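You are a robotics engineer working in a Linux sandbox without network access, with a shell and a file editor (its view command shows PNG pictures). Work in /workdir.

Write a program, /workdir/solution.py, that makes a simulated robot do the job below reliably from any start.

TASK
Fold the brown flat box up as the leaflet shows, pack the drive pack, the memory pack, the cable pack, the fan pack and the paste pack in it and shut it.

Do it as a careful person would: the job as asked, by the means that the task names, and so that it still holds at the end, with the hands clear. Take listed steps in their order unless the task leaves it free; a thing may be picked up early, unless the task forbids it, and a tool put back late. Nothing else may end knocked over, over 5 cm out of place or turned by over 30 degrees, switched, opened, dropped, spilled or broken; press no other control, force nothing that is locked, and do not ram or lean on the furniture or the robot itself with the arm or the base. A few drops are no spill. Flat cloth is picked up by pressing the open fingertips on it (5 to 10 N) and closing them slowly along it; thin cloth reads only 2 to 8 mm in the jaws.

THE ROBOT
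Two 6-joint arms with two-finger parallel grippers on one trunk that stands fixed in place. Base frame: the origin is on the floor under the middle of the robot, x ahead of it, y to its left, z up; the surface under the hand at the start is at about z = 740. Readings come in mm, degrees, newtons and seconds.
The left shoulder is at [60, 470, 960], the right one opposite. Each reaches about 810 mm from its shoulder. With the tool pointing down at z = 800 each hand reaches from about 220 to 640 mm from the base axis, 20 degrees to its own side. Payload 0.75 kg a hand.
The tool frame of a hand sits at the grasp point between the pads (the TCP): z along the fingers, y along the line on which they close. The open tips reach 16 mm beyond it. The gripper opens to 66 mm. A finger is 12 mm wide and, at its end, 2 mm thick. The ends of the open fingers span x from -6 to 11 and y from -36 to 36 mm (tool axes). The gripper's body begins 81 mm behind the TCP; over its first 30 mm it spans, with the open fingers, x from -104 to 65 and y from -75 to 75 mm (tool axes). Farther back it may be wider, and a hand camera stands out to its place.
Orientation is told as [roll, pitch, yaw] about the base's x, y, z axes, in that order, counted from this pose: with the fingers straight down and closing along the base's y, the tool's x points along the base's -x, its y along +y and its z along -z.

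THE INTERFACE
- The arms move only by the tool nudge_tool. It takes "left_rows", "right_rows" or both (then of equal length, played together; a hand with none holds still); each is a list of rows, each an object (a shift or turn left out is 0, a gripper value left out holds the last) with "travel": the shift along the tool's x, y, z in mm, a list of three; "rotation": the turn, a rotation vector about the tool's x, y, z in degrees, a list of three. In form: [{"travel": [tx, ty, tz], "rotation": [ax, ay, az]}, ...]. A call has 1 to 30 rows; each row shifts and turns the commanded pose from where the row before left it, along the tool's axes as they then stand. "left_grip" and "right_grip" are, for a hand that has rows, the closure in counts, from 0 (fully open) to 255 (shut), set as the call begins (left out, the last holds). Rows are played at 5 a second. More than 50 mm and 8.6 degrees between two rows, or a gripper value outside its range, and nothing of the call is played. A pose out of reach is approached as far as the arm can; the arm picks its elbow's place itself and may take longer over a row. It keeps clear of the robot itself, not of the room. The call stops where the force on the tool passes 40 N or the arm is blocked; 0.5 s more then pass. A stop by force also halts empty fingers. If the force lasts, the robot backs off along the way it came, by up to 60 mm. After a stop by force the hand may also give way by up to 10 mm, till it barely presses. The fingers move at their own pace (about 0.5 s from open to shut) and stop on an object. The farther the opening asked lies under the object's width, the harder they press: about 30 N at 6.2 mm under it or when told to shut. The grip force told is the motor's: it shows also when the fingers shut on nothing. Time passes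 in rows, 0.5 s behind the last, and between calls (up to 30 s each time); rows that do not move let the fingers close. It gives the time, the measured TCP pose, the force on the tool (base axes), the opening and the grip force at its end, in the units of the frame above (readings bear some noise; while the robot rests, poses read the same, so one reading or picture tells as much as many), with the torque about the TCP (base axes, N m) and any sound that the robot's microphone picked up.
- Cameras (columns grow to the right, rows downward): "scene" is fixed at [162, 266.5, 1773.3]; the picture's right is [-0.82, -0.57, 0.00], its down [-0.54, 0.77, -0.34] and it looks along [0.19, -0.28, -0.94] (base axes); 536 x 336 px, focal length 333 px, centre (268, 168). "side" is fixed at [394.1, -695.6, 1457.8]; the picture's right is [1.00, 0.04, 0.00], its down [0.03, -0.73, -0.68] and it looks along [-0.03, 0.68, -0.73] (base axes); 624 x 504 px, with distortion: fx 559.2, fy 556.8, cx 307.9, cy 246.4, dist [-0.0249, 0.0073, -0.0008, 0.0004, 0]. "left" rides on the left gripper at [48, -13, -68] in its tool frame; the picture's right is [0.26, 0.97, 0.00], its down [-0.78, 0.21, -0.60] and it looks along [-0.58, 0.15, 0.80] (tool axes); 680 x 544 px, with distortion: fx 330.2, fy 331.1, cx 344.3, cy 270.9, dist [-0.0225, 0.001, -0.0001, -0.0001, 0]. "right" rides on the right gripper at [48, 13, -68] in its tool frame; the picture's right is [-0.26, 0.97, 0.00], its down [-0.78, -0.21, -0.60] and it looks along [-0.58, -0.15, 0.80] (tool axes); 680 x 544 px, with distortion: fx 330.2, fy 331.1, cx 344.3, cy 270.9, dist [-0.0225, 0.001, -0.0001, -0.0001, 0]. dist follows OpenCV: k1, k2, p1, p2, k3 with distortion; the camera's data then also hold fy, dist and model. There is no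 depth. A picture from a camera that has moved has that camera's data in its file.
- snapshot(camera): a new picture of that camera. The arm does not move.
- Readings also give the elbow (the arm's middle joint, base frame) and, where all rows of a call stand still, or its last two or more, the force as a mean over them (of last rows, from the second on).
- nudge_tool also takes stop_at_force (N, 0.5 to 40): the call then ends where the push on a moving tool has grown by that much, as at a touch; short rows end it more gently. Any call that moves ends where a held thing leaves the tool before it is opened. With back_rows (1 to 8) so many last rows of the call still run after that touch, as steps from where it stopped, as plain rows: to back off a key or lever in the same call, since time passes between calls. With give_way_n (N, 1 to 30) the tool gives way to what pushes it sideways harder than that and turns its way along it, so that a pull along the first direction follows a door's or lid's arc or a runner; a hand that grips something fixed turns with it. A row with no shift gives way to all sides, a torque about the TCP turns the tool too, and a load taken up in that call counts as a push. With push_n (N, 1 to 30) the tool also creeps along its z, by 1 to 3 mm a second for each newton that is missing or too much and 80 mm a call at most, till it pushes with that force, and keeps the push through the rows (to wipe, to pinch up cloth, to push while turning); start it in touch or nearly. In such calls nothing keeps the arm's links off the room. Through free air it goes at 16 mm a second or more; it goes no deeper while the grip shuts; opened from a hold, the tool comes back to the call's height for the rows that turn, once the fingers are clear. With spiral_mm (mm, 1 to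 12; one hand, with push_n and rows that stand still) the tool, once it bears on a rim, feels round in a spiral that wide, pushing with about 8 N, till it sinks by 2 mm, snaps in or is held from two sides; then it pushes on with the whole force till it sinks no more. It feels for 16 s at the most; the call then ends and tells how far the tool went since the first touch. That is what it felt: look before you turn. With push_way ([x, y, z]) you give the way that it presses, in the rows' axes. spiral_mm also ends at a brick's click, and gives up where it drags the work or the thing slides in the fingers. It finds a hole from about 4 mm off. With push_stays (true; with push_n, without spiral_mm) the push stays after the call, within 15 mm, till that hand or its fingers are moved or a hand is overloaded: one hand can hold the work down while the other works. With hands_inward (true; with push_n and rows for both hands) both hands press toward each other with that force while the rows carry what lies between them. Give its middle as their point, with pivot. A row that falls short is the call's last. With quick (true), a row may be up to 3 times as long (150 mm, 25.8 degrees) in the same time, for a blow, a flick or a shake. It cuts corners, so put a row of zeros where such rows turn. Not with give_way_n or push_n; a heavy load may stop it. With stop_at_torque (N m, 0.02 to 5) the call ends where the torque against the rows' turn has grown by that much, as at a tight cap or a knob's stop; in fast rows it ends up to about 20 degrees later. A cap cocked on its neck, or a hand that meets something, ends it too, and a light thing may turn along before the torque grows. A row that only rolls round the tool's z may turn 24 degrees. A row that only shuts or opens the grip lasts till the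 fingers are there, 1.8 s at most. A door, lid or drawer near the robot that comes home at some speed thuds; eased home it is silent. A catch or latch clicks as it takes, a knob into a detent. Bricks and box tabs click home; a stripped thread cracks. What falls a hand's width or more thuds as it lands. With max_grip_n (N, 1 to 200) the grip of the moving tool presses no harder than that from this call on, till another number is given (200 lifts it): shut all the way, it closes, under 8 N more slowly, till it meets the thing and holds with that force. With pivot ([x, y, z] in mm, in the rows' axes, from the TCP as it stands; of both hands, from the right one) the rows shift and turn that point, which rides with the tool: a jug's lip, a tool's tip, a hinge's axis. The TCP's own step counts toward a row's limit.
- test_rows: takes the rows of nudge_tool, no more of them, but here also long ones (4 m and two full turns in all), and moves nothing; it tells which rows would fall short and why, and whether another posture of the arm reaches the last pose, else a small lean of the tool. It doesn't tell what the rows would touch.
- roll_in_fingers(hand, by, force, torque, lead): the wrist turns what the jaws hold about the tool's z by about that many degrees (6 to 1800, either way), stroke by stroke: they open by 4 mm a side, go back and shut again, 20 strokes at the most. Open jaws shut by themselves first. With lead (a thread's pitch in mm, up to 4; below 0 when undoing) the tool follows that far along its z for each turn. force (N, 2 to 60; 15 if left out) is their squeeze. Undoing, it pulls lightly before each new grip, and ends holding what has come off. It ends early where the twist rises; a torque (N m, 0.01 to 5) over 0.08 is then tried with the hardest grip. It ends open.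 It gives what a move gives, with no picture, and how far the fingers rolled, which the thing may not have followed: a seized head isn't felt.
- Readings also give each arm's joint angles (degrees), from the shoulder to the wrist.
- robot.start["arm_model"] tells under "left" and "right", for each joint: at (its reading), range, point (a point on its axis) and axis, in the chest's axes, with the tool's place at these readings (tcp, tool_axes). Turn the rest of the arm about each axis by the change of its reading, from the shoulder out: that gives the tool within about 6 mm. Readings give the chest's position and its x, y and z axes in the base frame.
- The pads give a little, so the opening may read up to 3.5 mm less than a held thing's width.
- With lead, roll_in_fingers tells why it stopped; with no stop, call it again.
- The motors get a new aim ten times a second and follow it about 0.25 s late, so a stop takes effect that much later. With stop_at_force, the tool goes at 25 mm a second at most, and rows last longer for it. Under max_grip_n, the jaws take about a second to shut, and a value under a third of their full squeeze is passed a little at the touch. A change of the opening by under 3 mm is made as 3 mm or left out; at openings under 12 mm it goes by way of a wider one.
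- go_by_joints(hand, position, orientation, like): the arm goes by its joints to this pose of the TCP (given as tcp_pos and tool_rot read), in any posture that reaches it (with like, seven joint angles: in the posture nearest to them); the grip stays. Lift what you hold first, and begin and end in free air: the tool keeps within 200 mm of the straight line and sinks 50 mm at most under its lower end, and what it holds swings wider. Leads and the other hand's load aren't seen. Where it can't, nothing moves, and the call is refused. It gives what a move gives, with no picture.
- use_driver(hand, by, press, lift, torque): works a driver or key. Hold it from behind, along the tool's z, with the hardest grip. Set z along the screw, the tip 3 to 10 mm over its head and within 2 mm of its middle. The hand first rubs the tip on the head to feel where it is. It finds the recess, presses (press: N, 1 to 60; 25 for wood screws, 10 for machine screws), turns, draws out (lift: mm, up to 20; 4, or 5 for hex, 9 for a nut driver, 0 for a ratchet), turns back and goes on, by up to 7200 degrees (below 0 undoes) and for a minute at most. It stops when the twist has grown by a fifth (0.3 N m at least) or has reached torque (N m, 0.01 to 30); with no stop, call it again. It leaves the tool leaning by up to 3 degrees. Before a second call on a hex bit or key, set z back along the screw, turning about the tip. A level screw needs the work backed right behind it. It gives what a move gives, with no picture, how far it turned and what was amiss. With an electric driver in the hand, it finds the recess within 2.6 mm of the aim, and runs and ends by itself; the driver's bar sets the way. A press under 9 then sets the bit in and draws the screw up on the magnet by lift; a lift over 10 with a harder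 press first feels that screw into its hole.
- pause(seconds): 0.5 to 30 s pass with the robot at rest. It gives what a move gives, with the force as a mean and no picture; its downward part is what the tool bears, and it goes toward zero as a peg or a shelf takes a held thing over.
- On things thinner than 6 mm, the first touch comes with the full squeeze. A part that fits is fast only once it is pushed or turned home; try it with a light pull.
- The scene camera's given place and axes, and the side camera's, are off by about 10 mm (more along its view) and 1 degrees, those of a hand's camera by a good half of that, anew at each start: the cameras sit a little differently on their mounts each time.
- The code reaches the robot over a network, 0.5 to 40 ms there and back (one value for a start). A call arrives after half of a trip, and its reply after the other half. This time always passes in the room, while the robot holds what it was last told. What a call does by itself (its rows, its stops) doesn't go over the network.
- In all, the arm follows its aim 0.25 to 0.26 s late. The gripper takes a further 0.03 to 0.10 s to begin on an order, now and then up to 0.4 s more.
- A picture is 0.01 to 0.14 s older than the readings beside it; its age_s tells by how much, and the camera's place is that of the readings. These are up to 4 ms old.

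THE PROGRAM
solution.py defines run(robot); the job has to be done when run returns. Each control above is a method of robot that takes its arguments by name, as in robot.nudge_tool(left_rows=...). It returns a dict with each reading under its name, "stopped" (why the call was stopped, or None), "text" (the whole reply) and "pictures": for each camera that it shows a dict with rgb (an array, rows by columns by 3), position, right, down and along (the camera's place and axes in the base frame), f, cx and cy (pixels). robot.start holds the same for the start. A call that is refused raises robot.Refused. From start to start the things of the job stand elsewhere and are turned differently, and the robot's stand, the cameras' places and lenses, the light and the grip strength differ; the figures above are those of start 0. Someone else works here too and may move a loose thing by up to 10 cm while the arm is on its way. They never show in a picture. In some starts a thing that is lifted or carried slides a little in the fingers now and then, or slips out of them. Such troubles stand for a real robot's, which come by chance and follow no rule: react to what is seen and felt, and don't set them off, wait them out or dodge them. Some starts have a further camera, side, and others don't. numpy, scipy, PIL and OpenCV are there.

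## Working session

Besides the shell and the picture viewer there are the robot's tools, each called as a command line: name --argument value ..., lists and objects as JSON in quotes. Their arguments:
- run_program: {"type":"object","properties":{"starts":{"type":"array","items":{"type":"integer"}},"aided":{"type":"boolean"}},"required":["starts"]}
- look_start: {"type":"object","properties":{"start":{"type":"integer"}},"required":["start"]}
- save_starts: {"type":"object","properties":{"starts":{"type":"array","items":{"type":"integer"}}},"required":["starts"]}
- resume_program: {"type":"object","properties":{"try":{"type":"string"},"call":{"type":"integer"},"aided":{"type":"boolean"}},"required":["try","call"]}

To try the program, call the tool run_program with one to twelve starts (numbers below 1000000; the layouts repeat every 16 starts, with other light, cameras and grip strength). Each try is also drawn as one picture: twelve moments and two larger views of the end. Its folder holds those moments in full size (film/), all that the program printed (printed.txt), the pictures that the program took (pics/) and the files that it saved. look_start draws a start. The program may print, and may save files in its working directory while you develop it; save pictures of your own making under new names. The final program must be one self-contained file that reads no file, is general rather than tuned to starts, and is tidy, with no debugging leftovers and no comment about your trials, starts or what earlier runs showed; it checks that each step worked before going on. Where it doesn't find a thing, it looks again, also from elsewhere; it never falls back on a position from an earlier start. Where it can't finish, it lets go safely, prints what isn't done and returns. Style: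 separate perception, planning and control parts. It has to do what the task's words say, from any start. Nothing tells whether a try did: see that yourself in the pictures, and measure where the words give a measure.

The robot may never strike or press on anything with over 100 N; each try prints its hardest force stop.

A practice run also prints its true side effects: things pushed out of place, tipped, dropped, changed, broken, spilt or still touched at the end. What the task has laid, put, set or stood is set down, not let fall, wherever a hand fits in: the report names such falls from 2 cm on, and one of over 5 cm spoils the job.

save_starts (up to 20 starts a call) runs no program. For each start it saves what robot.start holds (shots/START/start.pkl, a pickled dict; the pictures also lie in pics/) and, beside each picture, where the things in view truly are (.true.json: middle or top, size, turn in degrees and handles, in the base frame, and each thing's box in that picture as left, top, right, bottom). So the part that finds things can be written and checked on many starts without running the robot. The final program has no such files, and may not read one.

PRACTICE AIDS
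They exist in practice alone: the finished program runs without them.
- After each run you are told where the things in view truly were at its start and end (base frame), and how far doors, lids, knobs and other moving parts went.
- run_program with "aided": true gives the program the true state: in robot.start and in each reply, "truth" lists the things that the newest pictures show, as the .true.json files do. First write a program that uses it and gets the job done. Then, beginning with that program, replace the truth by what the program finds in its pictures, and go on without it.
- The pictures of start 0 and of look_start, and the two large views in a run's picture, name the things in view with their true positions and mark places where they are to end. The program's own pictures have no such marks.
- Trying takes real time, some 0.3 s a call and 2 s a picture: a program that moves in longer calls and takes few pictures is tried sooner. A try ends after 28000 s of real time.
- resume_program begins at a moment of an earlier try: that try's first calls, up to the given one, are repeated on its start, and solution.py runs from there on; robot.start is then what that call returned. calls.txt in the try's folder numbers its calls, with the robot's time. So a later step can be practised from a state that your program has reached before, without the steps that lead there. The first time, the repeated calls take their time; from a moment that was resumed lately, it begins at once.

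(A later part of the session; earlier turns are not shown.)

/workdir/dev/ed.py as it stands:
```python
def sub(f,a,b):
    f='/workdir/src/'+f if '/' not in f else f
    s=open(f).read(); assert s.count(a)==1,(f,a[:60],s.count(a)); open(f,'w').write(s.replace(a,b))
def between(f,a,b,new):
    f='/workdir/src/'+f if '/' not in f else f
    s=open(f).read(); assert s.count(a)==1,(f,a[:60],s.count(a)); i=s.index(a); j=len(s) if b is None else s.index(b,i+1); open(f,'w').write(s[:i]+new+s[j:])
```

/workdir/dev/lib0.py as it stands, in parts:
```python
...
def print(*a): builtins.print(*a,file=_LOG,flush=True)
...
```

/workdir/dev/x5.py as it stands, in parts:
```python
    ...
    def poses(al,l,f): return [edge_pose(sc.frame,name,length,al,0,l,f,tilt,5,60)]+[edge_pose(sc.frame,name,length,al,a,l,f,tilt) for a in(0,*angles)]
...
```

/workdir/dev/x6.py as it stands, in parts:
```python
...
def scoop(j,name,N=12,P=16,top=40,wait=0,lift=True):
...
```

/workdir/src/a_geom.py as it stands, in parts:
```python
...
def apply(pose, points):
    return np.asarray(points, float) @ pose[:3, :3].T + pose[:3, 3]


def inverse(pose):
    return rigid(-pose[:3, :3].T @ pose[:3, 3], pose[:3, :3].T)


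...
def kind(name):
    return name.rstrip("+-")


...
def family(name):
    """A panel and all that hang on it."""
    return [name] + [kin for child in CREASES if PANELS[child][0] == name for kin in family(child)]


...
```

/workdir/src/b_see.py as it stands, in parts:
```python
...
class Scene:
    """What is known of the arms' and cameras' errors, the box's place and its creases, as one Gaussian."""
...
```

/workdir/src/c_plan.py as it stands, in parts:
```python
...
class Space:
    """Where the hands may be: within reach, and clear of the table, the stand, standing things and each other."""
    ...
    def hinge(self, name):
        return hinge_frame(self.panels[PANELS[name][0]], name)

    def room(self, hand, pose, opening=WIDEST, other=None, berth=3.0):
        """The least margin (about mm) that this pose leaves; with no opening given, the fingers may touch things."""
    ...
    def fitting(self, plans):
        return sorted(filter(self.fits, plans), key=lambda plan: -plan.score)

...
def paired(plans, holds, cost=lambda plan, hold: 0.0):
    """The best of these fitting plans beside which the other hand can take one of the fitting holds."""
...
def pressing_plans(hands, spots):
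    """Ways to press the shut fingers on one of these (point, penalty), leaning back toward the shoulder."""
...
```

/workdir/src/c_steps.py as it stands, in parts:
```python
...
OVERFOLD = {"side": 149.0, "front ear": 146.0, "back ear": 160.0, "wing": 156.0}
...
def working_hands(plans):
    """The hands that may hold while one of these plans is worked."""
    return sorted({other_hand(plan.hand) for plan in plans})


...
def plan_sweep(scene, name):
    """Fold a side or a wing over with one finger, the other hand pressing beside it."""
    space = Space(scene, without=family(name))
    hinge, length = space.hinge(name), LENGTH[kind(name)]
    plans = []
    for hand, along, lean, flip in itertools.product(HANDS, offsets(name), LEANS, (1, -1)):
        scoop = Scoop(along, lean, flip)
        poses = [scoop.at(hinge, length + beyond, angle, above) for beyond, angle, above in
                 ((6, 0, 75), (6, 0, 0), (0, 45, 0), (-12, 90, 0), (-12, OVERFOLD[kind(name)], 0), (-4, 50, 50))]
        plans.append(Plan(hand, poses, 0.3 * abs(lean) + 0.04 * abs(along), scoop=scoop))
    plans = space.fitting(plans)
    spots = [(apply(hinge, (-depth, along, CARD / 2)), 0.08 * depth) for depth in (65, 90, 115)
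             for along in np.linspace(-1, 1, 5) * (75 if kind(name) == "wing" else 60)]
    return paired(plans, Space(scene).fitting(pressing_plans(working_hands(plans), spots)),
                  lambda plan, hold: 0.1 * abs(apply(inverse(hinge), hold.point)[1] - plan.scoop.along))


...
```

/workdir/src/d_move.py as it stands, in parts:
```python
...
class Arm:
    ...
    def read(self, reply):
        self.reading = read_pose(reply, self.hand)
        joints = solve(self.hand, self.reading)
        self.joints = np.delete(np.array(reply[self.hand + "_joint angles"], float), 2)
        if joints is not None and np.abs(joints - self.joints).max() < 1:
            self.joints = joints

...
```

```bash
cd /workdir && cut -c1-210 runs/067_start56/log.txt | tail -32; ls runs/067_start56/pics | grep png | tr '\n' ' '
```

```text
>> raising side- worth 12.4
right room 20.0 pen 11.2 hold None 19.9 10.8
[131]   look est-true [-2.2  2.3 -0.4] mf 0.005 m 0.28/294
[133] l tip[-39,4,3] err[-2,0,-1] want[0,0,-6] F[2,-5,-11] (408, -125, 741, 13, 0) -side=46 +bear=-12 +side=86
[134] l tip[-40,4,3] err[-2,0,0] want[0,0,-21] F[-1,6,-22] (408, -125, 741, 13, 0) -side=46 +bear=-12 +side=86
[136]   look est-true [-1.7  2.2 -0.3] mf 0.007 m 0.24/275
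scoop {'along': 55, 'lean': -30, 'flip': -1, 'finger': 1}
[138] r tip[-155,-53,19] err[-1,-1,-2] want[0,0,-2] F[5,2,-4] (408, -125, 741, 13, 0) -side=46 +bear=-12 +side=86
      l tip [-38.3   0.8   2.7] err [-1.7 -0.5 -0.4] rot [-0.1  0.1 -0.2] F [ 0 -6 22] w 0.0 25.9
      r tip [-153.2  -56.3   18.8] err [-1.2 -1.3 -2.5] rot [-0.2  0.4 -0. ] F [-5 -2  4] w 65.9 0.2
[139] r tip[-137,-57,22] err[8,-6,0] want[4,0,1] F[5,2,-4] (408, -125, 741, 13, 0) -side=46 +bear=-12 +side=86
      l tip [-38.3   0.8   2.7] err [-1.7 -0.5 -0.4] rot [-0.1  0.1 -0.2] F [ 1 -7 21] w 0.0 25.2
      r tip [-135.5  -60.7   21.8] err [ 7.6 -5.7  0.1] rot [-0.5 -0.6 -0.5] F [-5 -2  4] w 65.9 0.1
[140] r tip[-123,-56,32] err[3,-4,-3] want[3,0,2] F[2,0,7] (408, -125, 741, 13, 0) -side=65 +bear=-12 +side=86
      l tip [-38.3   0.8   2.7] err [-1.7 -0.5 -0.4] rot [-0.1  0.1 -0.2] F [ 0 -6 22] w 0.0 25.7
      r tip [-121.8  -59.    32.2] err [ 2.6 -4.  -2.8] rot [-0.6 -0.5  0.1] F [-2  0 -7] w 65.9 0.2
[143] r tip[-107,-56,38] err[0,-4,-4] want[5,0,0] F[11,1,0] (408, -125, 741, 13, 0) -side=86 +bear=-12 +side=86
      l tip [-38.3   0.8   2.7] err [-1.7 -0.5 -0.4] rot [-0.1  0.1 -0.2] F [ 0 -5 22] w 0.0 25.6
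      r tip [-105.3  -58.8   38.3] err [-0.3 -3.8 -3.8] rot [-0.8 -0.4  0.4] F [-11  -1   0] w 65.9 0.1
[146] r tip[-91,-56,37] err[-2,-4,-3] want[5,0,-2] F[16,6,-10] (409, -124, 741, 13, 0) -bear=-25 -side=110 +fear=-12 +side=86
      l tip [-37.2   1.4   2.8] err [-0.5  0.1 -0.3] rot [ 0.1 -0.1 -0.4] F [ 1 -3 26] w 0.0 25.6
      r tip [-88.2 -58.7  36.5] err [-1.6 -3.7 -2.8] rot [-0.7  0.   0.3] F [-16  -6  10] w 65.9 0.1
  !! 147 ['stopped in row 3 (right hand): the force on the tool passed its limit at 40 N (the readings are from after the stop); the commanded pose is now the measured one']
FAILED the arms were stopped (stopped in row 3 (right hand): the force on the tool passed its limit at 40 N (the readings are from after the stop); the commanded pose is now the measured one)
152_right.png 155_scene.png 156_left.png 157_right.png 161_scene.png 162_right.png 167_left.png 168_right.png 170_left.png 171_right.png 
```

View /workdir/runs/067_start56/film.png

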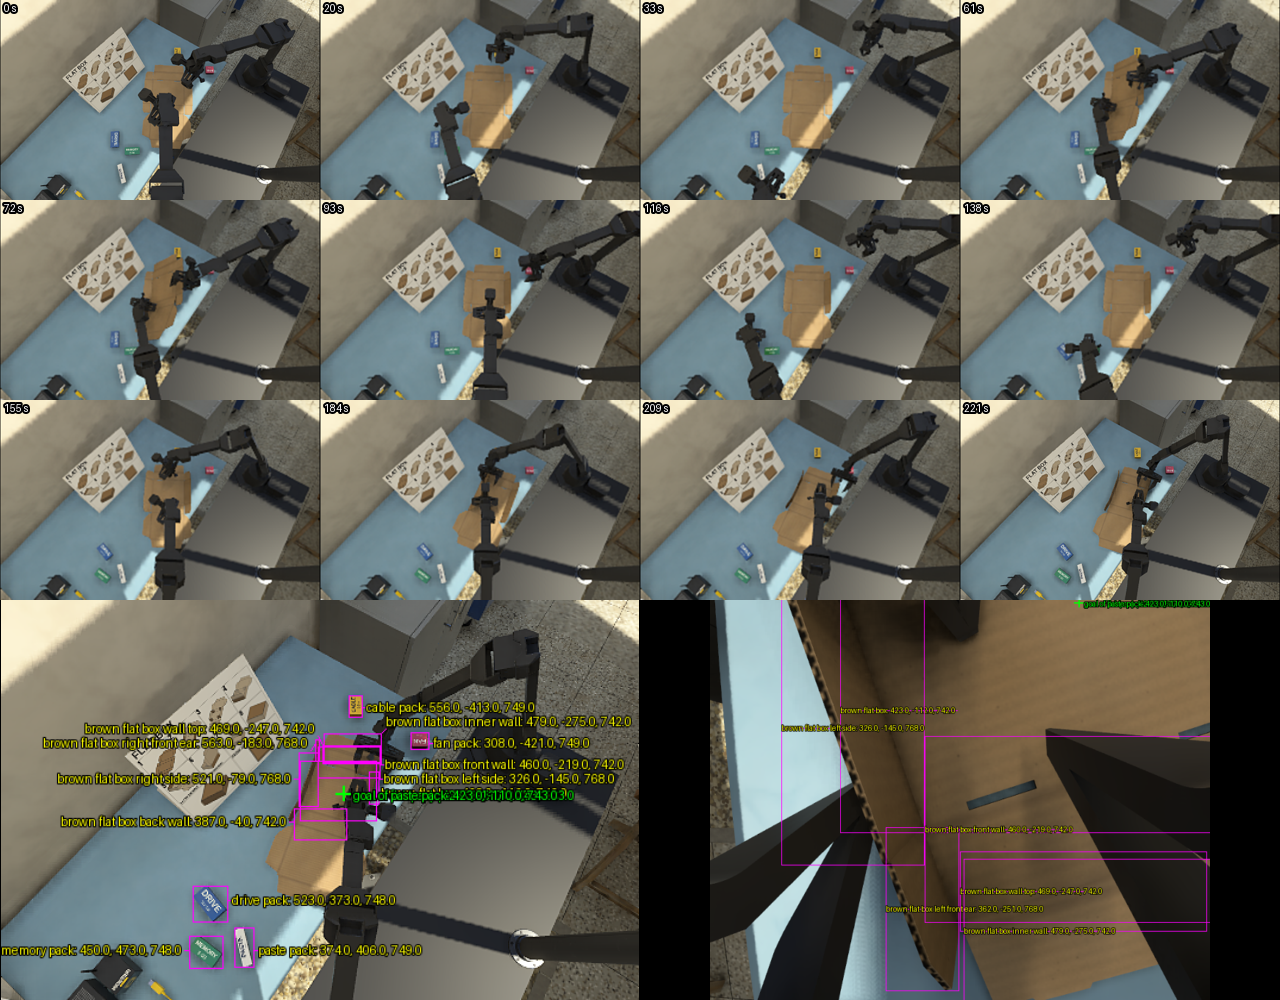

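```bash
cd /workdir && cat src/c_plan.py | cut -c1-200
```

```text
# ============================================================ planning

PLATFORM_X, PLATFORM_Z = 180.0, 833.0             # the front and top of the robot's stand
STRETCHED = 28.0                                  # the elbow's angle from which on the arm presses well
PINCH = 44.0                                      # the opening with which a hand comes down over a wall
ROOMY = 20.0                                      # more room than this is of no use
# Balls (x, y, z, radius) that cover the gripper's body, and one finger of the shut hand.
BODY_BALLS = np.array([(x, y, z, 6) for x in (-30, 22) for y in (-69, 69) for z in (-86, -104)]
                      + [(52, y, -88, 16) for y in (-13, 13)] + [(-84, 0, -118, 30), (-50, 0, -125, 22)]
                      + [(-8, y, -97, 22) for y in (-40, 0, 40)] + [(0, 0, -145, 38), (0, 0, -195, 38)], float)
FINGER_BALLS = np.array([(4, 1, 11, 5), (3, 3, 0, 8), (2, 6, -16, 12), (-2, 9, -36, 16), (-8, 8, -58, 20)], float)
FINGERS = 2 * len(FINGER_BALLS)
# Corners of the two shut fingers, from their tips back.
STICK = np.array([(x, side * (2 + 0.4 * depth), 16 - depth) for depth in range(0, 60, 8) for side in (1, -1)
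                  for x in (-1 - 0.37 * depth, 9 + 0.21 * depth)])


def balls(hand, pose, joints, opening=WIDEST):
    """Rows of centre and radius for balls round the fingers, the gripper and the forearm."""
    _, _, points = forward(hand, joints)
    finger = FINGER_BALLS + [0, (opening or 0) / 2, 0, 0]
    own = np.vstack([finger, finger * [1, -1, 1, 1], BODY_BALLS])
    forearm = [(*(points[3] + share * (points[2] - points[3])), 36) for share in (0.2, 0.4, 0.6, 0.8)]
    return np.vstack([np.column_stack([apply(pose, own[:, :3]), own[:, 3]]), forearm])


def gap(first, second):
    return (cdist(first[:, :3], second[:, :3]) - first[:, 3:] - second[:, 3]).min()


def other_hand(hand):
    return HANDS[hand == "left"]


def tool_pose(point, along, across, at=TIP):
    """The pose with the tool's point `at` on `point`, its fingers pointing `along` and closing `across`."""
    axes = aligned(along, np.asarray(across, float))
    return rigid(np.asarray(point, float) - axes @ at, axes)


def facing(point, along, heading):
    """The pose with the fingertips at `point` and the hand's camera looking toward a compass heading."""
    return tool_pose(point, along, (-sin(heading), cos(heading), 0))


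def moved(pose, shift):
    return rigid(shift) @ pose


def backed(pose, distance):
    """The pose drawn back along the fingers."""
    return pose @ rigid((0, 0, -distance))


def parked(hand):
    side = -MIRROR[hand]
    return facing((290, 400 * side, TABLE + 230), -Z, -50 * side)


def joint_path(hand, start, end, count):
    """Poses on the way with the joints turning evenly, lifted to be no lower than the straight line."""
    first, last = solve(hand, start), solve(hand, end)
    poses = []
    for share in np.arange(1, count) / count:
        pose = forward(hand, first + share * (last - first))[0]
        lifted = moved(pose, Z * max(0.0, start[2, 3] + share * (end[2, 3] - start[2, 3]) - pose[2, 3]))
        poses.append(pose if solve(hand, lifted) is None else lifted)
    return poses + [end]


def passed_through(paths):
    """The poses {hand: pose} that the hands have, a finger's width apart, on their way along these paths."""
    for leg in range(len(paths[HANDS[0]]) - 1):
        count = math.ceil(max(np.dot(apart(*path[leg:leg + 2]), (1, 1.5)) for path in paths.values()) / 30)
        for share in (np.arange(count) + 1) / count:
            yield {hand: between(*path[leg:leg + 2], share) for hand, path in paths.items()}


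class Plan:
    """Poses that a hand is to pass through, how much they are disliked, and the choices that led to them."""

    def __init__(self, hand, poses, penalty=0.0, opening=WIDEST, **choices):
        self.hand, self.poses, self.penalty, self.opening = hand, poses, penalty, opening
        self.room = None
        vars(self).update(choices)

    @property
    def score(self):
        return self.room - self.penalty

    def balls(self):
        return np.vstack([balls(self.hand, pose, solve(self.hand, pose), self.opening) for pose in self.poses])


def required(plan):
    if plan is None:
        raise Failed("there is no room for the hands")
    return plan


class Space:
    """Where the hands may be: within reach, and clear of the table, the stand, standing things and each other."""

    def __init__(self, scene, frame=None, angles=None, without=()):
        self.scene = scene
        self.frame = scene.frame if frame is None else frame
        self.angles = {**scene.angles, **(angles or {})}
        self.panels = fold(self.frame, self.angles)
        points = np.vstack([apply(self.panels[name], SURFACE[name]) for name in PANELS if name not in without]
                           + [scene.obstacles(without)])
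        points = points[points[:, 2] > TABLE + 9]
        self.things = cKDTree(points) if len(points) else None

    def hinge(self, name):
        return hinge_frame(self.panels[PANELS[name][0]], name)

    def room(self, hand, pose, opening=WIDEST, other=None, berth=3.0):
        """The least margin (about mm) that this pose leaves; with no opening given, the fingers may touch things."""
        joints = solve(hand, pose)
        if joints is None:
            return -100.0
        readings = joints - self.scene.joint_errors(hand)
        margin = 2 * min((readings - JOINT_RANGE[0]).min(), (JOINT_RANGE[1] - readings).min())
        margin = min(margin, 0.8 * (joints[2] - STRETCHED))
        if margin < 0:
            return margin
        own = balls(hand, pose, joints, opening)
        if hand in self.scene.carried:
            own = np.vstack([own, *([*apply(pose, (x, 0, 8)), 28] for x in (-26, 4, 34))])
        table = (own[FINGERS:, 2] - own[FINGERS:, 3]).min() - TABLE - 4
        stand = (np.maximum(own[:, 0] - PLATFORM_X, own[:, 2] - PLATFORM_Z) - own[:, 3]).min() - 16
        margin = min(margin, 3 * table, stand)
        if self.things is not None:
            checked = own[FINGERS:] if opening is None else own
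            margin = min(margin, 2 * ((self.things.query(checked[:, :3])[0] - checked[:, 3]).min() - berth))
        return margin if other is None else min(margin, gap(own, other) - 20)

    def fits(self, plan, other=None):
        plan.room = ROOMY
        for pose in plan.poses:
            plan.room = min(plan.room, self.room(plan.hand, pose, plan.opening, other))
            if plan.room < 0:
                return False
        wrists = np.array([solve(plan.hand, pose)[3:] for pose in plan.poses])
        return np.abs(np.diff(wrists, axis=0)).max(initial=0) < 120

    def best(self, plans, other=None):
        """The plan with the most room for its penalty, or None if none fits."""
        best = None
        for plan in sorted(plans, key=lambda plan: plan.penalty):
            if best is not None and ROOMY - plan.penalty <= best.score:
                break
            if self.fits(plan, other) and (best is None or plan.score > best.score):
                best = plan
        return best

    def fitting(self, plans):
        return sorted(filter(self.fits, plans), key=lambda plan: -plan.score)

    def arch(self, hand, stations, height):
        """A path through these poses with the joints turning evenly, lifted to this height where the arm can."""
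        def lifted(pose):
            rises = np.linspace(max(0.0, TABLE + height - pose[2, 3]), 0, 6)
            return next((raised for raised in (moved(pose, Z * rise) for rise in rises) if self.room(hand, raised) > 8), pose)

        way = [pose for start, end in zip(stations, stations[1:]) for pose in joint_path(hand, start, end, 6)]
        return [stations[0], *map(lifted, [stations[0], *way]), stations[-1]]

    def room_along(self, paths, openings):
        """The least margin on these paths; things get a wider berth the farther a hand is from its path's ends."""
        least = ROOMY
        for poses in passed_through(paths):
            joints = {hand: solve(hand, pose) for hand, pose in poses.items()}
            if any(angles is None for angles in joints.values()):
                return -np.inf
            own = {hand: balls(hand, pose, joints[hand], openings[hand]) for hand, pose in poses.items()}
            for hand, pose in poses.items():
                away = min(np.dot(apart(pose, paths[hand][end]), (1, 0.5)) for end in (0, -1))
                if away > 15:
                    least = min(least, self.room(hand, pose, openings[hand], own[other_hand(hand)], min(0.3 * away - 8, 22)))
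        return least

    def route(self, starts, ends, openings):
        """Paths {hand: poses} of equal length on which the hands get to their ends through free air."""
        def choices():
            yield {hand: [starts[hand], *joint_path(hand, starts[hand], end, 4)] for hand, end in ends.items()}
            for detour, height in itertools.product((0, 1), (150, 220, 300)):
                paths = {hand: self.arch(hand, [starts[hand], *[parked(hand)] * detour, end], height) for hand, end in ends.items()}
                yield paths
                for first in ends if len(ends) == 2 and height == 220 else ():
                    yield {hand: path + path[-1:] * len(path) if hand == first else path[:1] * len(path) + path
                           for hand, path in paths.items()}

        tried = []
        for paths in choices():
            resting = {hand: [start] * max(map(len, paths.values())) for hand, start in starts.items()}
            tried.append((self.room_along({**resting, **paths}, openings), paths))
            if tried[-1][0] >= 6:
                break
        else: ROUTE(self, starts, ends, openings, [room for room, _ in tried])  # DEV
        return max(tried, key=by_score)[1]


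def paired(plans, holds, cost=lambda plan, hold: 0.0):
    """The best of these fitting plans beside which the other hand can take one of the fitting holds."""
    best, best_score = None, -np.inf
    for plan, hold in itertools.product(plans, holds):
        penalty = plan.penalty + hold.penalty + cost(plan, hold)
        if hold.hand != plan.hand and plan.room + hold.room - penalty > best_score:
            room = gap(plan.balls, hold.balls) - 20
            score = min(plan.room, room) + min(hold.room, room) - penalty
            if room > 0 and score > best_score:
                best, best_score = (plan, hold), score
    if best is None:
        return None
    best[0].hold, best[0].worth = best[1], best_score
    return best[0]


def pressing_plans(hands, spots):
    """Ways to press the shut fingers on one of these (point, penalty), leaning back toward the shoulder."""
    plans = []
    for hand, (point, penalty), lean, swing, roll in itertools.product(
            hands, spots, (12, 25, 37, 48), (0, -25, 25, -50, 50), (0, 90, 180, 270)):
        way = rotation(Z * swing) @ unit((point - SHOULDER[hand]) * [1, 1, 0])
        axes = aligned(way * sin(lean) - Z * cos(lean), np.cross(Z, way)) @ rotation(Z * roll)
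        pose = rigid(point - Z * ((STICK - TIP) @ axes[2]).min() - axes @ TIP, axes)
        plans.append(Plan(hand, [pose, moved(pose, Z * 75)], penalty + 0.15 * lean + 0.03 * abs(swing), 0.0,
                          wall=None, point=point))
    return plans


def pinching_plans(hands, space, walls, bite=30.0):
    """Ways to take one of these walls between the fingers, if it stands."""
    plans = []
    for hand, wall, along, lean, flip in itertools.product(hands, walls, (0, -25, 25, -50, 50, -62, 62), range(-45, 46, 15), (1, -1)):
        if space.angles[wall] > 62 and abs(along) < HALF_WIDTH[kind(wall)] - 10:
            axes = aligned(rotation(Z * lean) @ -X, Z * flip)
            upright = space.hinge(wall) @ (rigid(X * -3.3) @ turn(Y, -90) if wall == "front" else turn(Y, -87))
            pose = upright @ rigid((LENGTH[kind(wall)] - bite + 5 * abs(sin(lean)), along, 0) - axes @ TIP, axes)
            plans.append(Plan(hand, [pose, moved(pose, Z * 70)], 0.08 * abs(lean) + 0.03 * abs(along), PINCH,
                              wall=wall, point=apply(pose, TIP)))
    return plans


def hinge_frame(parent_pose, name):
    """A frame amid a panel's crease: x leads into the flat panel, y along the crease, z off its inner face."""
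    _, point, way, _ = PANELS[name]
    return parent_pose @ rigid((*point, CARD / 2), np.column_stack([(*way, 0), np.cross(Z, (*way, 0)), Z]))


def hinge_force(hinge, angle, inward=0.0, onward=0.0):
    """A force toward the crease and one that folds the panel on, in the base frame."""
    return hinge[:3, :3] @ rotation(Y * -angle) @ [-inward, 0, onward]


class Scoop:
    """One finger, the outer (1) or the inner (-1), set to work on a panel whose crease is level."""

    def __init__(self, along, lean, flip, finger=1):
        self.along, self.lean, self.flip, self.finger = along, lean, flip, finger

    def contact(self, opening=WIDEST):
        return TIP + Y * self.flip * self.finger * opening / 2

    def at(self, hinge, radius, angle, above=0.0, tilt=6.0, opening=WIDEST):
        """The fingertip so far from the crease, where the panel lies when folded by this angle."""
        axes = rotation(Y * tilt) @ aligned(rotation(X * self.lean) @ -Z, X * self.flip)
        height = radius * sin(angle) + above + 4.5 * abs(sin(self.lean)) - CARD / 2
        return hinge @ rigid((radius * cos(angle), self.along, height) - axes @ self.contact(opening), axes)


def against_ear(space, name, angle, axes, clear=0.0):
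    """The pose in which the shut fingers, coming from above, just touch an ear that is folded by this angle."""
    ear = hinge_frame(space.panels[PANELS[name][0]], name) @ turn(Y, -angle)
    up = ear[:3, 1] * np.sign(ear[2, 1])
    tip = ear[:3, 3] + 42 * ear[:3, 0]
    tip += up * (TABLE + 13 - tip[2]) / up[2]
    corners = (STICK - TIP) @ axes.T
    reach = (corners[corners[:, 2] < 44] @ ear[:3, 2]).max()
    return rigid(tip - unit(ear[:3, 2] * [1, 1, 0]) * (reach + CARD / 2 + clear) - axes @ TIP, axes)
```

```bash
cd /workdir && cat dev/pl.py | cut -c1-200 | head -30; cat > dev/tw.py <<'E'
import sys,glob,pickle,re
G={'__name__':'sol'}
exec(''.join(open(f).read() for f in sorted(glob.glob('/workdir/src/[a-y]_*.py'))),G); globals().update({k:v for k,v in G.items() if not k.startswith('__')})
def load(d,n):
    st=pickle.load(open(f'{d}/ck_{n}.pkl','rb'))[1]; s=Scene.__new__(Scene); vars(s).update(st['scene']); return s
for d in sorted(glob.glob('/workdir/runs/'+sys.argv[1])):
    L=open(d+'/log.txt').read().split('\n')
    for i,l in enumerate(L):
        m=re.match(r'>> raising ((side|wing)[+-]) ',l)
        if m and m[2] in sys.argv[2]:
            s=load(d,L[i-1].split()[1]); n=m[1]; p=plan_sweep(s,n)
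            if p is None: print(d[-7:],n,'NOPLAN'); continue
            h=p.hold; hinge=Space(s).hinge(n)
            r=[Space(s,angles={n:a,**{e:0 for e in family(n)[1:]}}).room(h.hand,h.poses[0],0.0,berth=0)/2 for a in (100,125,OVERFOLD[kind(n)])]
            o=next((x for x in L[i:i+12] if 'over 7' in x or 'stopped' in x),'')
            print(d[-7:],n,l.split()[-1],'->%.1f'%p.worth,'at',np.round(apply(inverse(hinge),h.point))[:2],'dir',np.round(hinge[:3,:3].T@-h.poses[0][:3,2],2)[:2],'clear',np.round(r),(re.findall(r'F\S+|stopped',o) or [''])[0])
E
python3 dev/tw.py '066_*' side; python3 dev/tw.py '063_start47' side;  python3 dev/tw.py '066_start5[4-7]' wing
```

```text
import sys,pickle,glob,os
os.chdir('/tmp'); exec(''.join(open(f).read() for f in sorted(glob.glob('/workdir/src/[a-y]_*.py'))))
np.set_printoptions(precision=0,suppress=True,linewidth=200)
st=pickle.load(open('/workdir/shots/5/start.pkl','rb')); sc=Scene(st)
import json,time
def truth(k):
    D={}
    for f in glob.glob(f'/workdir/shots/{k}/pics/*.true.json'):
        d=json.load(open(f)); d=d if isinstance(d,list) else [v for v in d.values() if isinstance(v,list)][0]
        D.update({x['name']:x for x in d})
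    return D
def why(space,hand,pose,opening=66):
    j=solve(hand,pose)
    if j is None: return 'far'
    own=balls(hand,pose,j,opening); m={'jnt%d'%np.minimum(j-JOINT_RANGE[0],JOINT_RANGE[1]-j).argmin():2*min((j-JOINT_RANGE[0]).min(),(JOINT_RANGE[1]-j).min()),'str':.8*(j[2]-STRETCHED),
      'tab':3*((own[FINGERS:,2]-own[FINGERS:,3]).min()-TABLE-4),'stand':(np.maximum(own[:,0]-PLATFORM_X,own[:,2]-PLATFORM_Z)-own[:,3]).min()-16}
    if space.things is not None: d=space.things.query(own[:,:3])[0]-own[:,3]; m['thing%d'%d.argmin()]=2*(d.min()-3)
    k=min(m,key=m.get); return '%s %.0f'%(k,m[k])
def show(p,space=None):
    if p is None: print(None); return
    space=space or Space(sc)
    for q in (p,getattr(p,'hold',None)):
        if q is not None: print(' ',q.hand,'room %.0f pen %.0f'%(q.room,q.penalty),vars(q.scoop) if hasattr(q,'scoop') else '','lean %.0f'%math.degrees(math.acos(-q.poses[0][2,2])),[why(space,q.hand,x
def loadck(run,name):
    d=glob.glob(f'/workdir/runs/{run}*/')[0]; n,s=pickle.load(open(d+f'ck_{name}.pkl','rb')); vars(sc).update(s['scene']); return d
def pic(f):
    d=json.load(open(f[:-4]+'.json')); d['rgb']=cv2.imread(f)[...,::-1]; return Picture(os.path.basename(f)[:-4].split('_')[1],d)
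def rect(p,frame,u,v,z,k=6,grid=10):
    U,V=np.meshgrid(np.arange(*u,1/k),np.arange(v[1],v[0],-1/k)); px=p.project(sc.camera(p),apply(frame,np.stack([U,V,np.full(U.shape,z)],-1))).astype(np.float32)
    im=cv2.remap(p.rgb[...,::-1].copy(),px[...,0],px[...,1],cv2.INTER_CUBIC); im=(255*(np.clip(im,0,255)/255)**.6).astype(np.uint8)
start54 side+ 15.5 ->15.5 at [-115.   60.] dir [-0.31  0.52] clear [17. 17. 17.] F9,6
start54 side- 14.4 ->14.4 at [-65.  30.] dir [-0.05  0.6 ] clear [9. 9. 5.] F18,14
start55 side+ 13.3 ->13.3 at [-65.  30.] dir [-0.45  0.4 ] clear [13. 13. 13.] F10,7
start55 side- 16.5 ->16.5 at [-65.  60.] dir [0.09 0.6 ] clear [10.  5. -0.] F16,15
start56 side+ 0.3 ->0.3 at [-65.  30.] dir [-0.21  0.56] clear [11. 11. 10.] F19,4
start56 side- 12.4 ->12.4 at [-65.  -0.] dir [ 0.15 -0.58] clear [-1. -2. -3.] stopped
start56 side- 16.5 ->16.5 at [-65. -60.] dir [-0.18 -0.57] clear [17. 17.  9.] F10,12
start57 side+ 15.6 ->15.6 at [-65.  60.] dir [-0.36  0.48] clear [16. 16. 16.] F5,8
start57 side- 15.6 ->15.6 at [-65.  30.] dir [-0.13  0.59] clear [13. 13.  7.] F13,14
start58 side+ 13.6 ->13.6 at [-65.  30.] dir [-0.19  0.38] clear [11. 11. 11.] F11,5
start58 side- 16.5 ->16.5 at [-65.  60.] dir [0.02 0.6 ] clear [11.  9.  2.] F15,15
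start59 side+ 15.6 ->15.6 at [-65.  60.] dir [-0.29  0.53] clear [10. 10. 10.] F13,6
start59 side- 15.6 ->15.6 at [-65.  30.] dir [0.02 0.6 ] clear [13.  9.  2.] F19,16
start60 side+ 7.4 ->7.4 at [-65. -30.] dir [-0.14 -0.16] clear [13. 13. 11.] F9,9
start60 side- 16.5 ->16.5 at [-65. -60.] dir [-0.1  -0.59] clear [15. 15.  6.] F14,13
start61 side+ 14.8 ->14.8 at [-65. -30.] dir [-0.32 -0.51] clear [14. 14. 14.] F7,6
start61 side- 16.5 ->16.5 at [-65. -60.] dir [-0.04 -0.6 ] clear [10. 10.  4.] F15,13
start62 side+ 16.3 ->16.3 at [-65.  60.] dir [-0.23  0.55] clear [10. 10. 10.] F11,6
start62 side- 14.3 ->14.3 at [-65.  -0.] dir [0.04 0.6 ] clear [11.  7.  1.] F17,19
start63 side+ 14.2 ->14.2 at [-65.  60.] dir [-0.43  0.43] clear [11. 11. 11.] F14,6
start63 side- 13.6 ->13.6 at [-65.  30.] dir [0.09 0.41] clear [11.  5.  0.] F16,21
start64 side+ 9.1 ->9.1 at [-65. -30.] dir [-0.13 -0.16] clear [15. 15. 10.] F10,7
start64 side- 16.2 ->16.2 at [-65. -60.] dir [-0.1  -0.59] clear [10. 10.  6.] F14,14
start65 side+ 13.8 ->13.8 at [-65.  60.] dir [-0.21  0.37] clear [15. 15. 11.] F8,6
start65 side- 16.5 ->16.5 at [-65.  60.] dir [0.01 0.6 ] clear [12. 10.  2.] F13,17
start47 side+ 13.3 ->13.3 at [-65.  30.] dir [-0.42  0.43] clear [11. 11. 11.] 
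start47 side- 15.6 ->15.6 at [-65.  30.] dir [0.11 0.59] clear [12.  2. -1.] stopped
start47 side- 15.6 ->15.6 at [-65. -60.] dir [ 0.22 -0.56] clear [ 9. -3. -4.] 
start54 wing+ 10.2 ->10.2 at [-115.  -75.] dir [-0.54 -0.27] clear [7. 7. 7.] F4,3
start54 wing- 13.8 ->13.8 at [-65.  75.] dir [0.06 0.6 ] clear [12. 12. 12.] F5,7
start55 wing+ 11.2 ->11.2 at [-115.  -75.] dir [-0.54 -0.27] clear [8. 8. 8.] F6,3
start55 wing- 13.9 ->13.9 at [-65.  75.] dir [0.06 0.6 ] clear [12. 12. 12.] F6,6
start56 wing+ 13.4 ->13.4 at [-115.  -75.] dir [-0.53 -0.29] clear [9. 9. 9.] F7,2
start56 wing- 14.1 ->14.1 at [-65.  75.] dir [0.05 0.6 ] clear [12. 12. 12.] F4,6
start57 wing+ 13.0 ->13.0 at [-115.  -75.] dir [-0.54 -0.27] clear [9. 9. 9.] F6,4
start57 wing- 12.5 ->12.5 at [-65.  75.] dir [0.06 0.6 ] clear [12. 12. 12.] F5,6
```

```bash
cd /workdir && python3 - <<'E'
exec(open('/workdir/dev/ed.py').read())
sub('c_steps.py','''    return paired(plans, Space(scene).fitting(pressing_plans(working_hands(plans), spots)),
                  lambda plan, hold: 0.1 * abs(apply(inverse(hinge), hold.point)[1] - plan.scoop.along))
''','''    holds = Space(scene).fitting(pressing_plans(working_hands(plans), spots))
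    swing = [Space(scene, angles={name: angle}) for angle in (100, 125, OVERFOLD[kind(name)])]
    for hold in holds:
        hold.room = min(hold.room, *(swung.room(hold.hand, hold.poses[0], 0.0, berth=-1) for swung in swing))
    return paired(plans, [hold for hold in holds if hold.room > 6],
                  lambda plan, hold: 0.1 * abs(apply(inverse(hinge), hold.point)[1] - plan.scoop.along))
''')
sub('c_steps.py','the other hand pressing beside it."""','the other hand pressing clear of its swing."""')
E
python3 dev/tw.py '066_*' side | cut -c1-90; python3 dev/tw.py '063_start47' side | cut -c1-90;  python3 dev/tw.py '066_start*' wing | awk '{print $1,$2,$3,$4}' | tr '\n' ';'
```

```text
start54 side+ 15.5 ->15.5 at [-115.   60.] dir [-0.31  0.52] clear [17. 17. 17.] F9,6
start54 side- 14.4 ->14.1 at [-65.  30.] dir [-0.3   0.52] clear [26. 26. 14.] F18,14
start55 side+ 13.3 ->13.3 at [-65.  30.] dir [-0.45  0.4 ] clear [13. 13. 13.] F10,7
start55 side- 16.5 ->15.3 at [-65.  60.] dir [-0.17  0.58] clear [27. 21.  9.] F16,15
start56 side+ 0.3 ->0.3 at [-65.  30.] dir [-0.21  0.56] clear [11. 11. 10.] F19,4
start56 side- 12.4 ->10.5 at [-65. -30.] dir [-0.1  -0.59] clear [12. 12. 12.] stopped
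start56 side- 16.5 ->16.5 at [-65. -60.] dir [-0.18 -0.57] clear [17. 17.  9.] F10,12
start57 side+ 15.6 ->15.6 at [-65.  60.] dir [-0.36  0.48] clear [16. 16. 16.] F5,8
start57 side- 15.6 ->14.8 at [-65.  30.] dir [-0.13  0.59] clear [13. 13. 13.] F13,14
start58 side+ 13.6 ->13.6 at [-65.  30.] dir [-0.19  0.38] clear [11. 11. 11.] F11,5
start58 side- 16.5 ->15.8 at [-65.  60.] dir [-0.23  0.56] clear [29. 25. 11.] F15,15
start59 side+ 15.6 ->15.6 at [-65.  60.] dir [-0.29  0.53] clear [10. 10. 10.] F13,6
start59 side- 15.6 ->14.6 at [-65.  30.] dir [-0.23  0.55] clear [28. 23. 11.] F19,16
start60 side+ 7.4 ->7.4 at [-65. -30.] dir [-0.14 -0.16] clear [13. 13. 11.] F9,9
start60 side- 16.5 ->16.1 at [-115.  -60.] dir [-0.37 -0.65] clear [13. 13. 13.] F14,13
start61 side+ 14.8 ->14.8 at [-65. -30.] dir [-0.32 -0.51] clear [14. 14. 14.] F7,6
start61 side- 16.5 ->15.8 at [-65. -60.] dir [-0.29 -0.53] clear [28. 28. 13.] F15,13
start62 side+ 16.3 ->16.3 at [-65.  60.] dir [-0.23  0.55] clear [10. 10. 10.] F11,6
start62 side- 14.3 ->11.9 at [-65.  -0.] dir [-0.26  0.69] clear [19. 12. 11.] F17,19
start63 side+ 14.2 ->14.2 at [-65.  60.] dir [-0.43  0.43] clear [11. 11. 11.] F14,6
start63 side- 13.6 ->12.4 at [-65.   0.] dir [-0.19  0.72] clear [13. 17. 11.] F16,21
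start64 side+ 9.1 ->9.1 at [-65. -30.] dir [-0.13 -0.16] clear [15. 15. 10.] F10,7
start64 side- 16.2 ->16.1 at [-115.  -60.] dir [-0.37 -0.64] clear [14. 14. 14.] F14,14
start65 side+ 13.8 ->13.8 at [-65.  60.] dir [-0.21  0.37] clear [15. 15. 11.] F8,6
start65 side- 16.5 ->15.8 at [-65.  60.] dir [-0.24  0.55] clear [30. 26. 11.] F13,17
start47 side+ 13.3 ->13.3 at [-65.  30.] dir [-0.42  0.43] clear [11. 11. 11.] 
start47 side- 15.6 ->14.0 at [-65.  30.] dir [-0.15  0.58] clear [23. 21. 14.] stopped
start47 side- 15.6 ->13.6 at [-90. -60.] dir [ 0.24 -0.55] clear [13. 13. 13.] 
start54 wing+ 10.2 ->10.2;start54 wing- 13.8 ->13.8;start55 wing+ 11.2 ->11.2;start55 wing- 13.9 ->13.9;start56 wing+ 13.4 ->13.4;start56 wing- 14.1 ->14.1;start57 wing+ 13.0 ->13.0;start57 wing- 12.5 ->12.5;start58 wing+ 14.0 ->14.0;start58 wing- 13.9 ->13.9;start59 wing+ 12.9 ->12.9;start59 wing- 14.2 ->14.2;start60 wing+ 14.0 ->14.0;start60 wing- 14.0 ->14.0;start61 wing+ 12.8 ->12.8;start61 wing- 13.4 ->13.4;start62 wing+ 16.0 ->16.0;start62 wing- 11.6 ->11.6;start63 wing+ 16.5 ->16.5;start63 wing- 13.8 ->13.8;start64 wing+ 14.5 ->14.5;start64 wing- 12.6 ->12.6;start65 wing+ 11.9 ->11.9;start65 wing- 14.2 ->14.2;
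```

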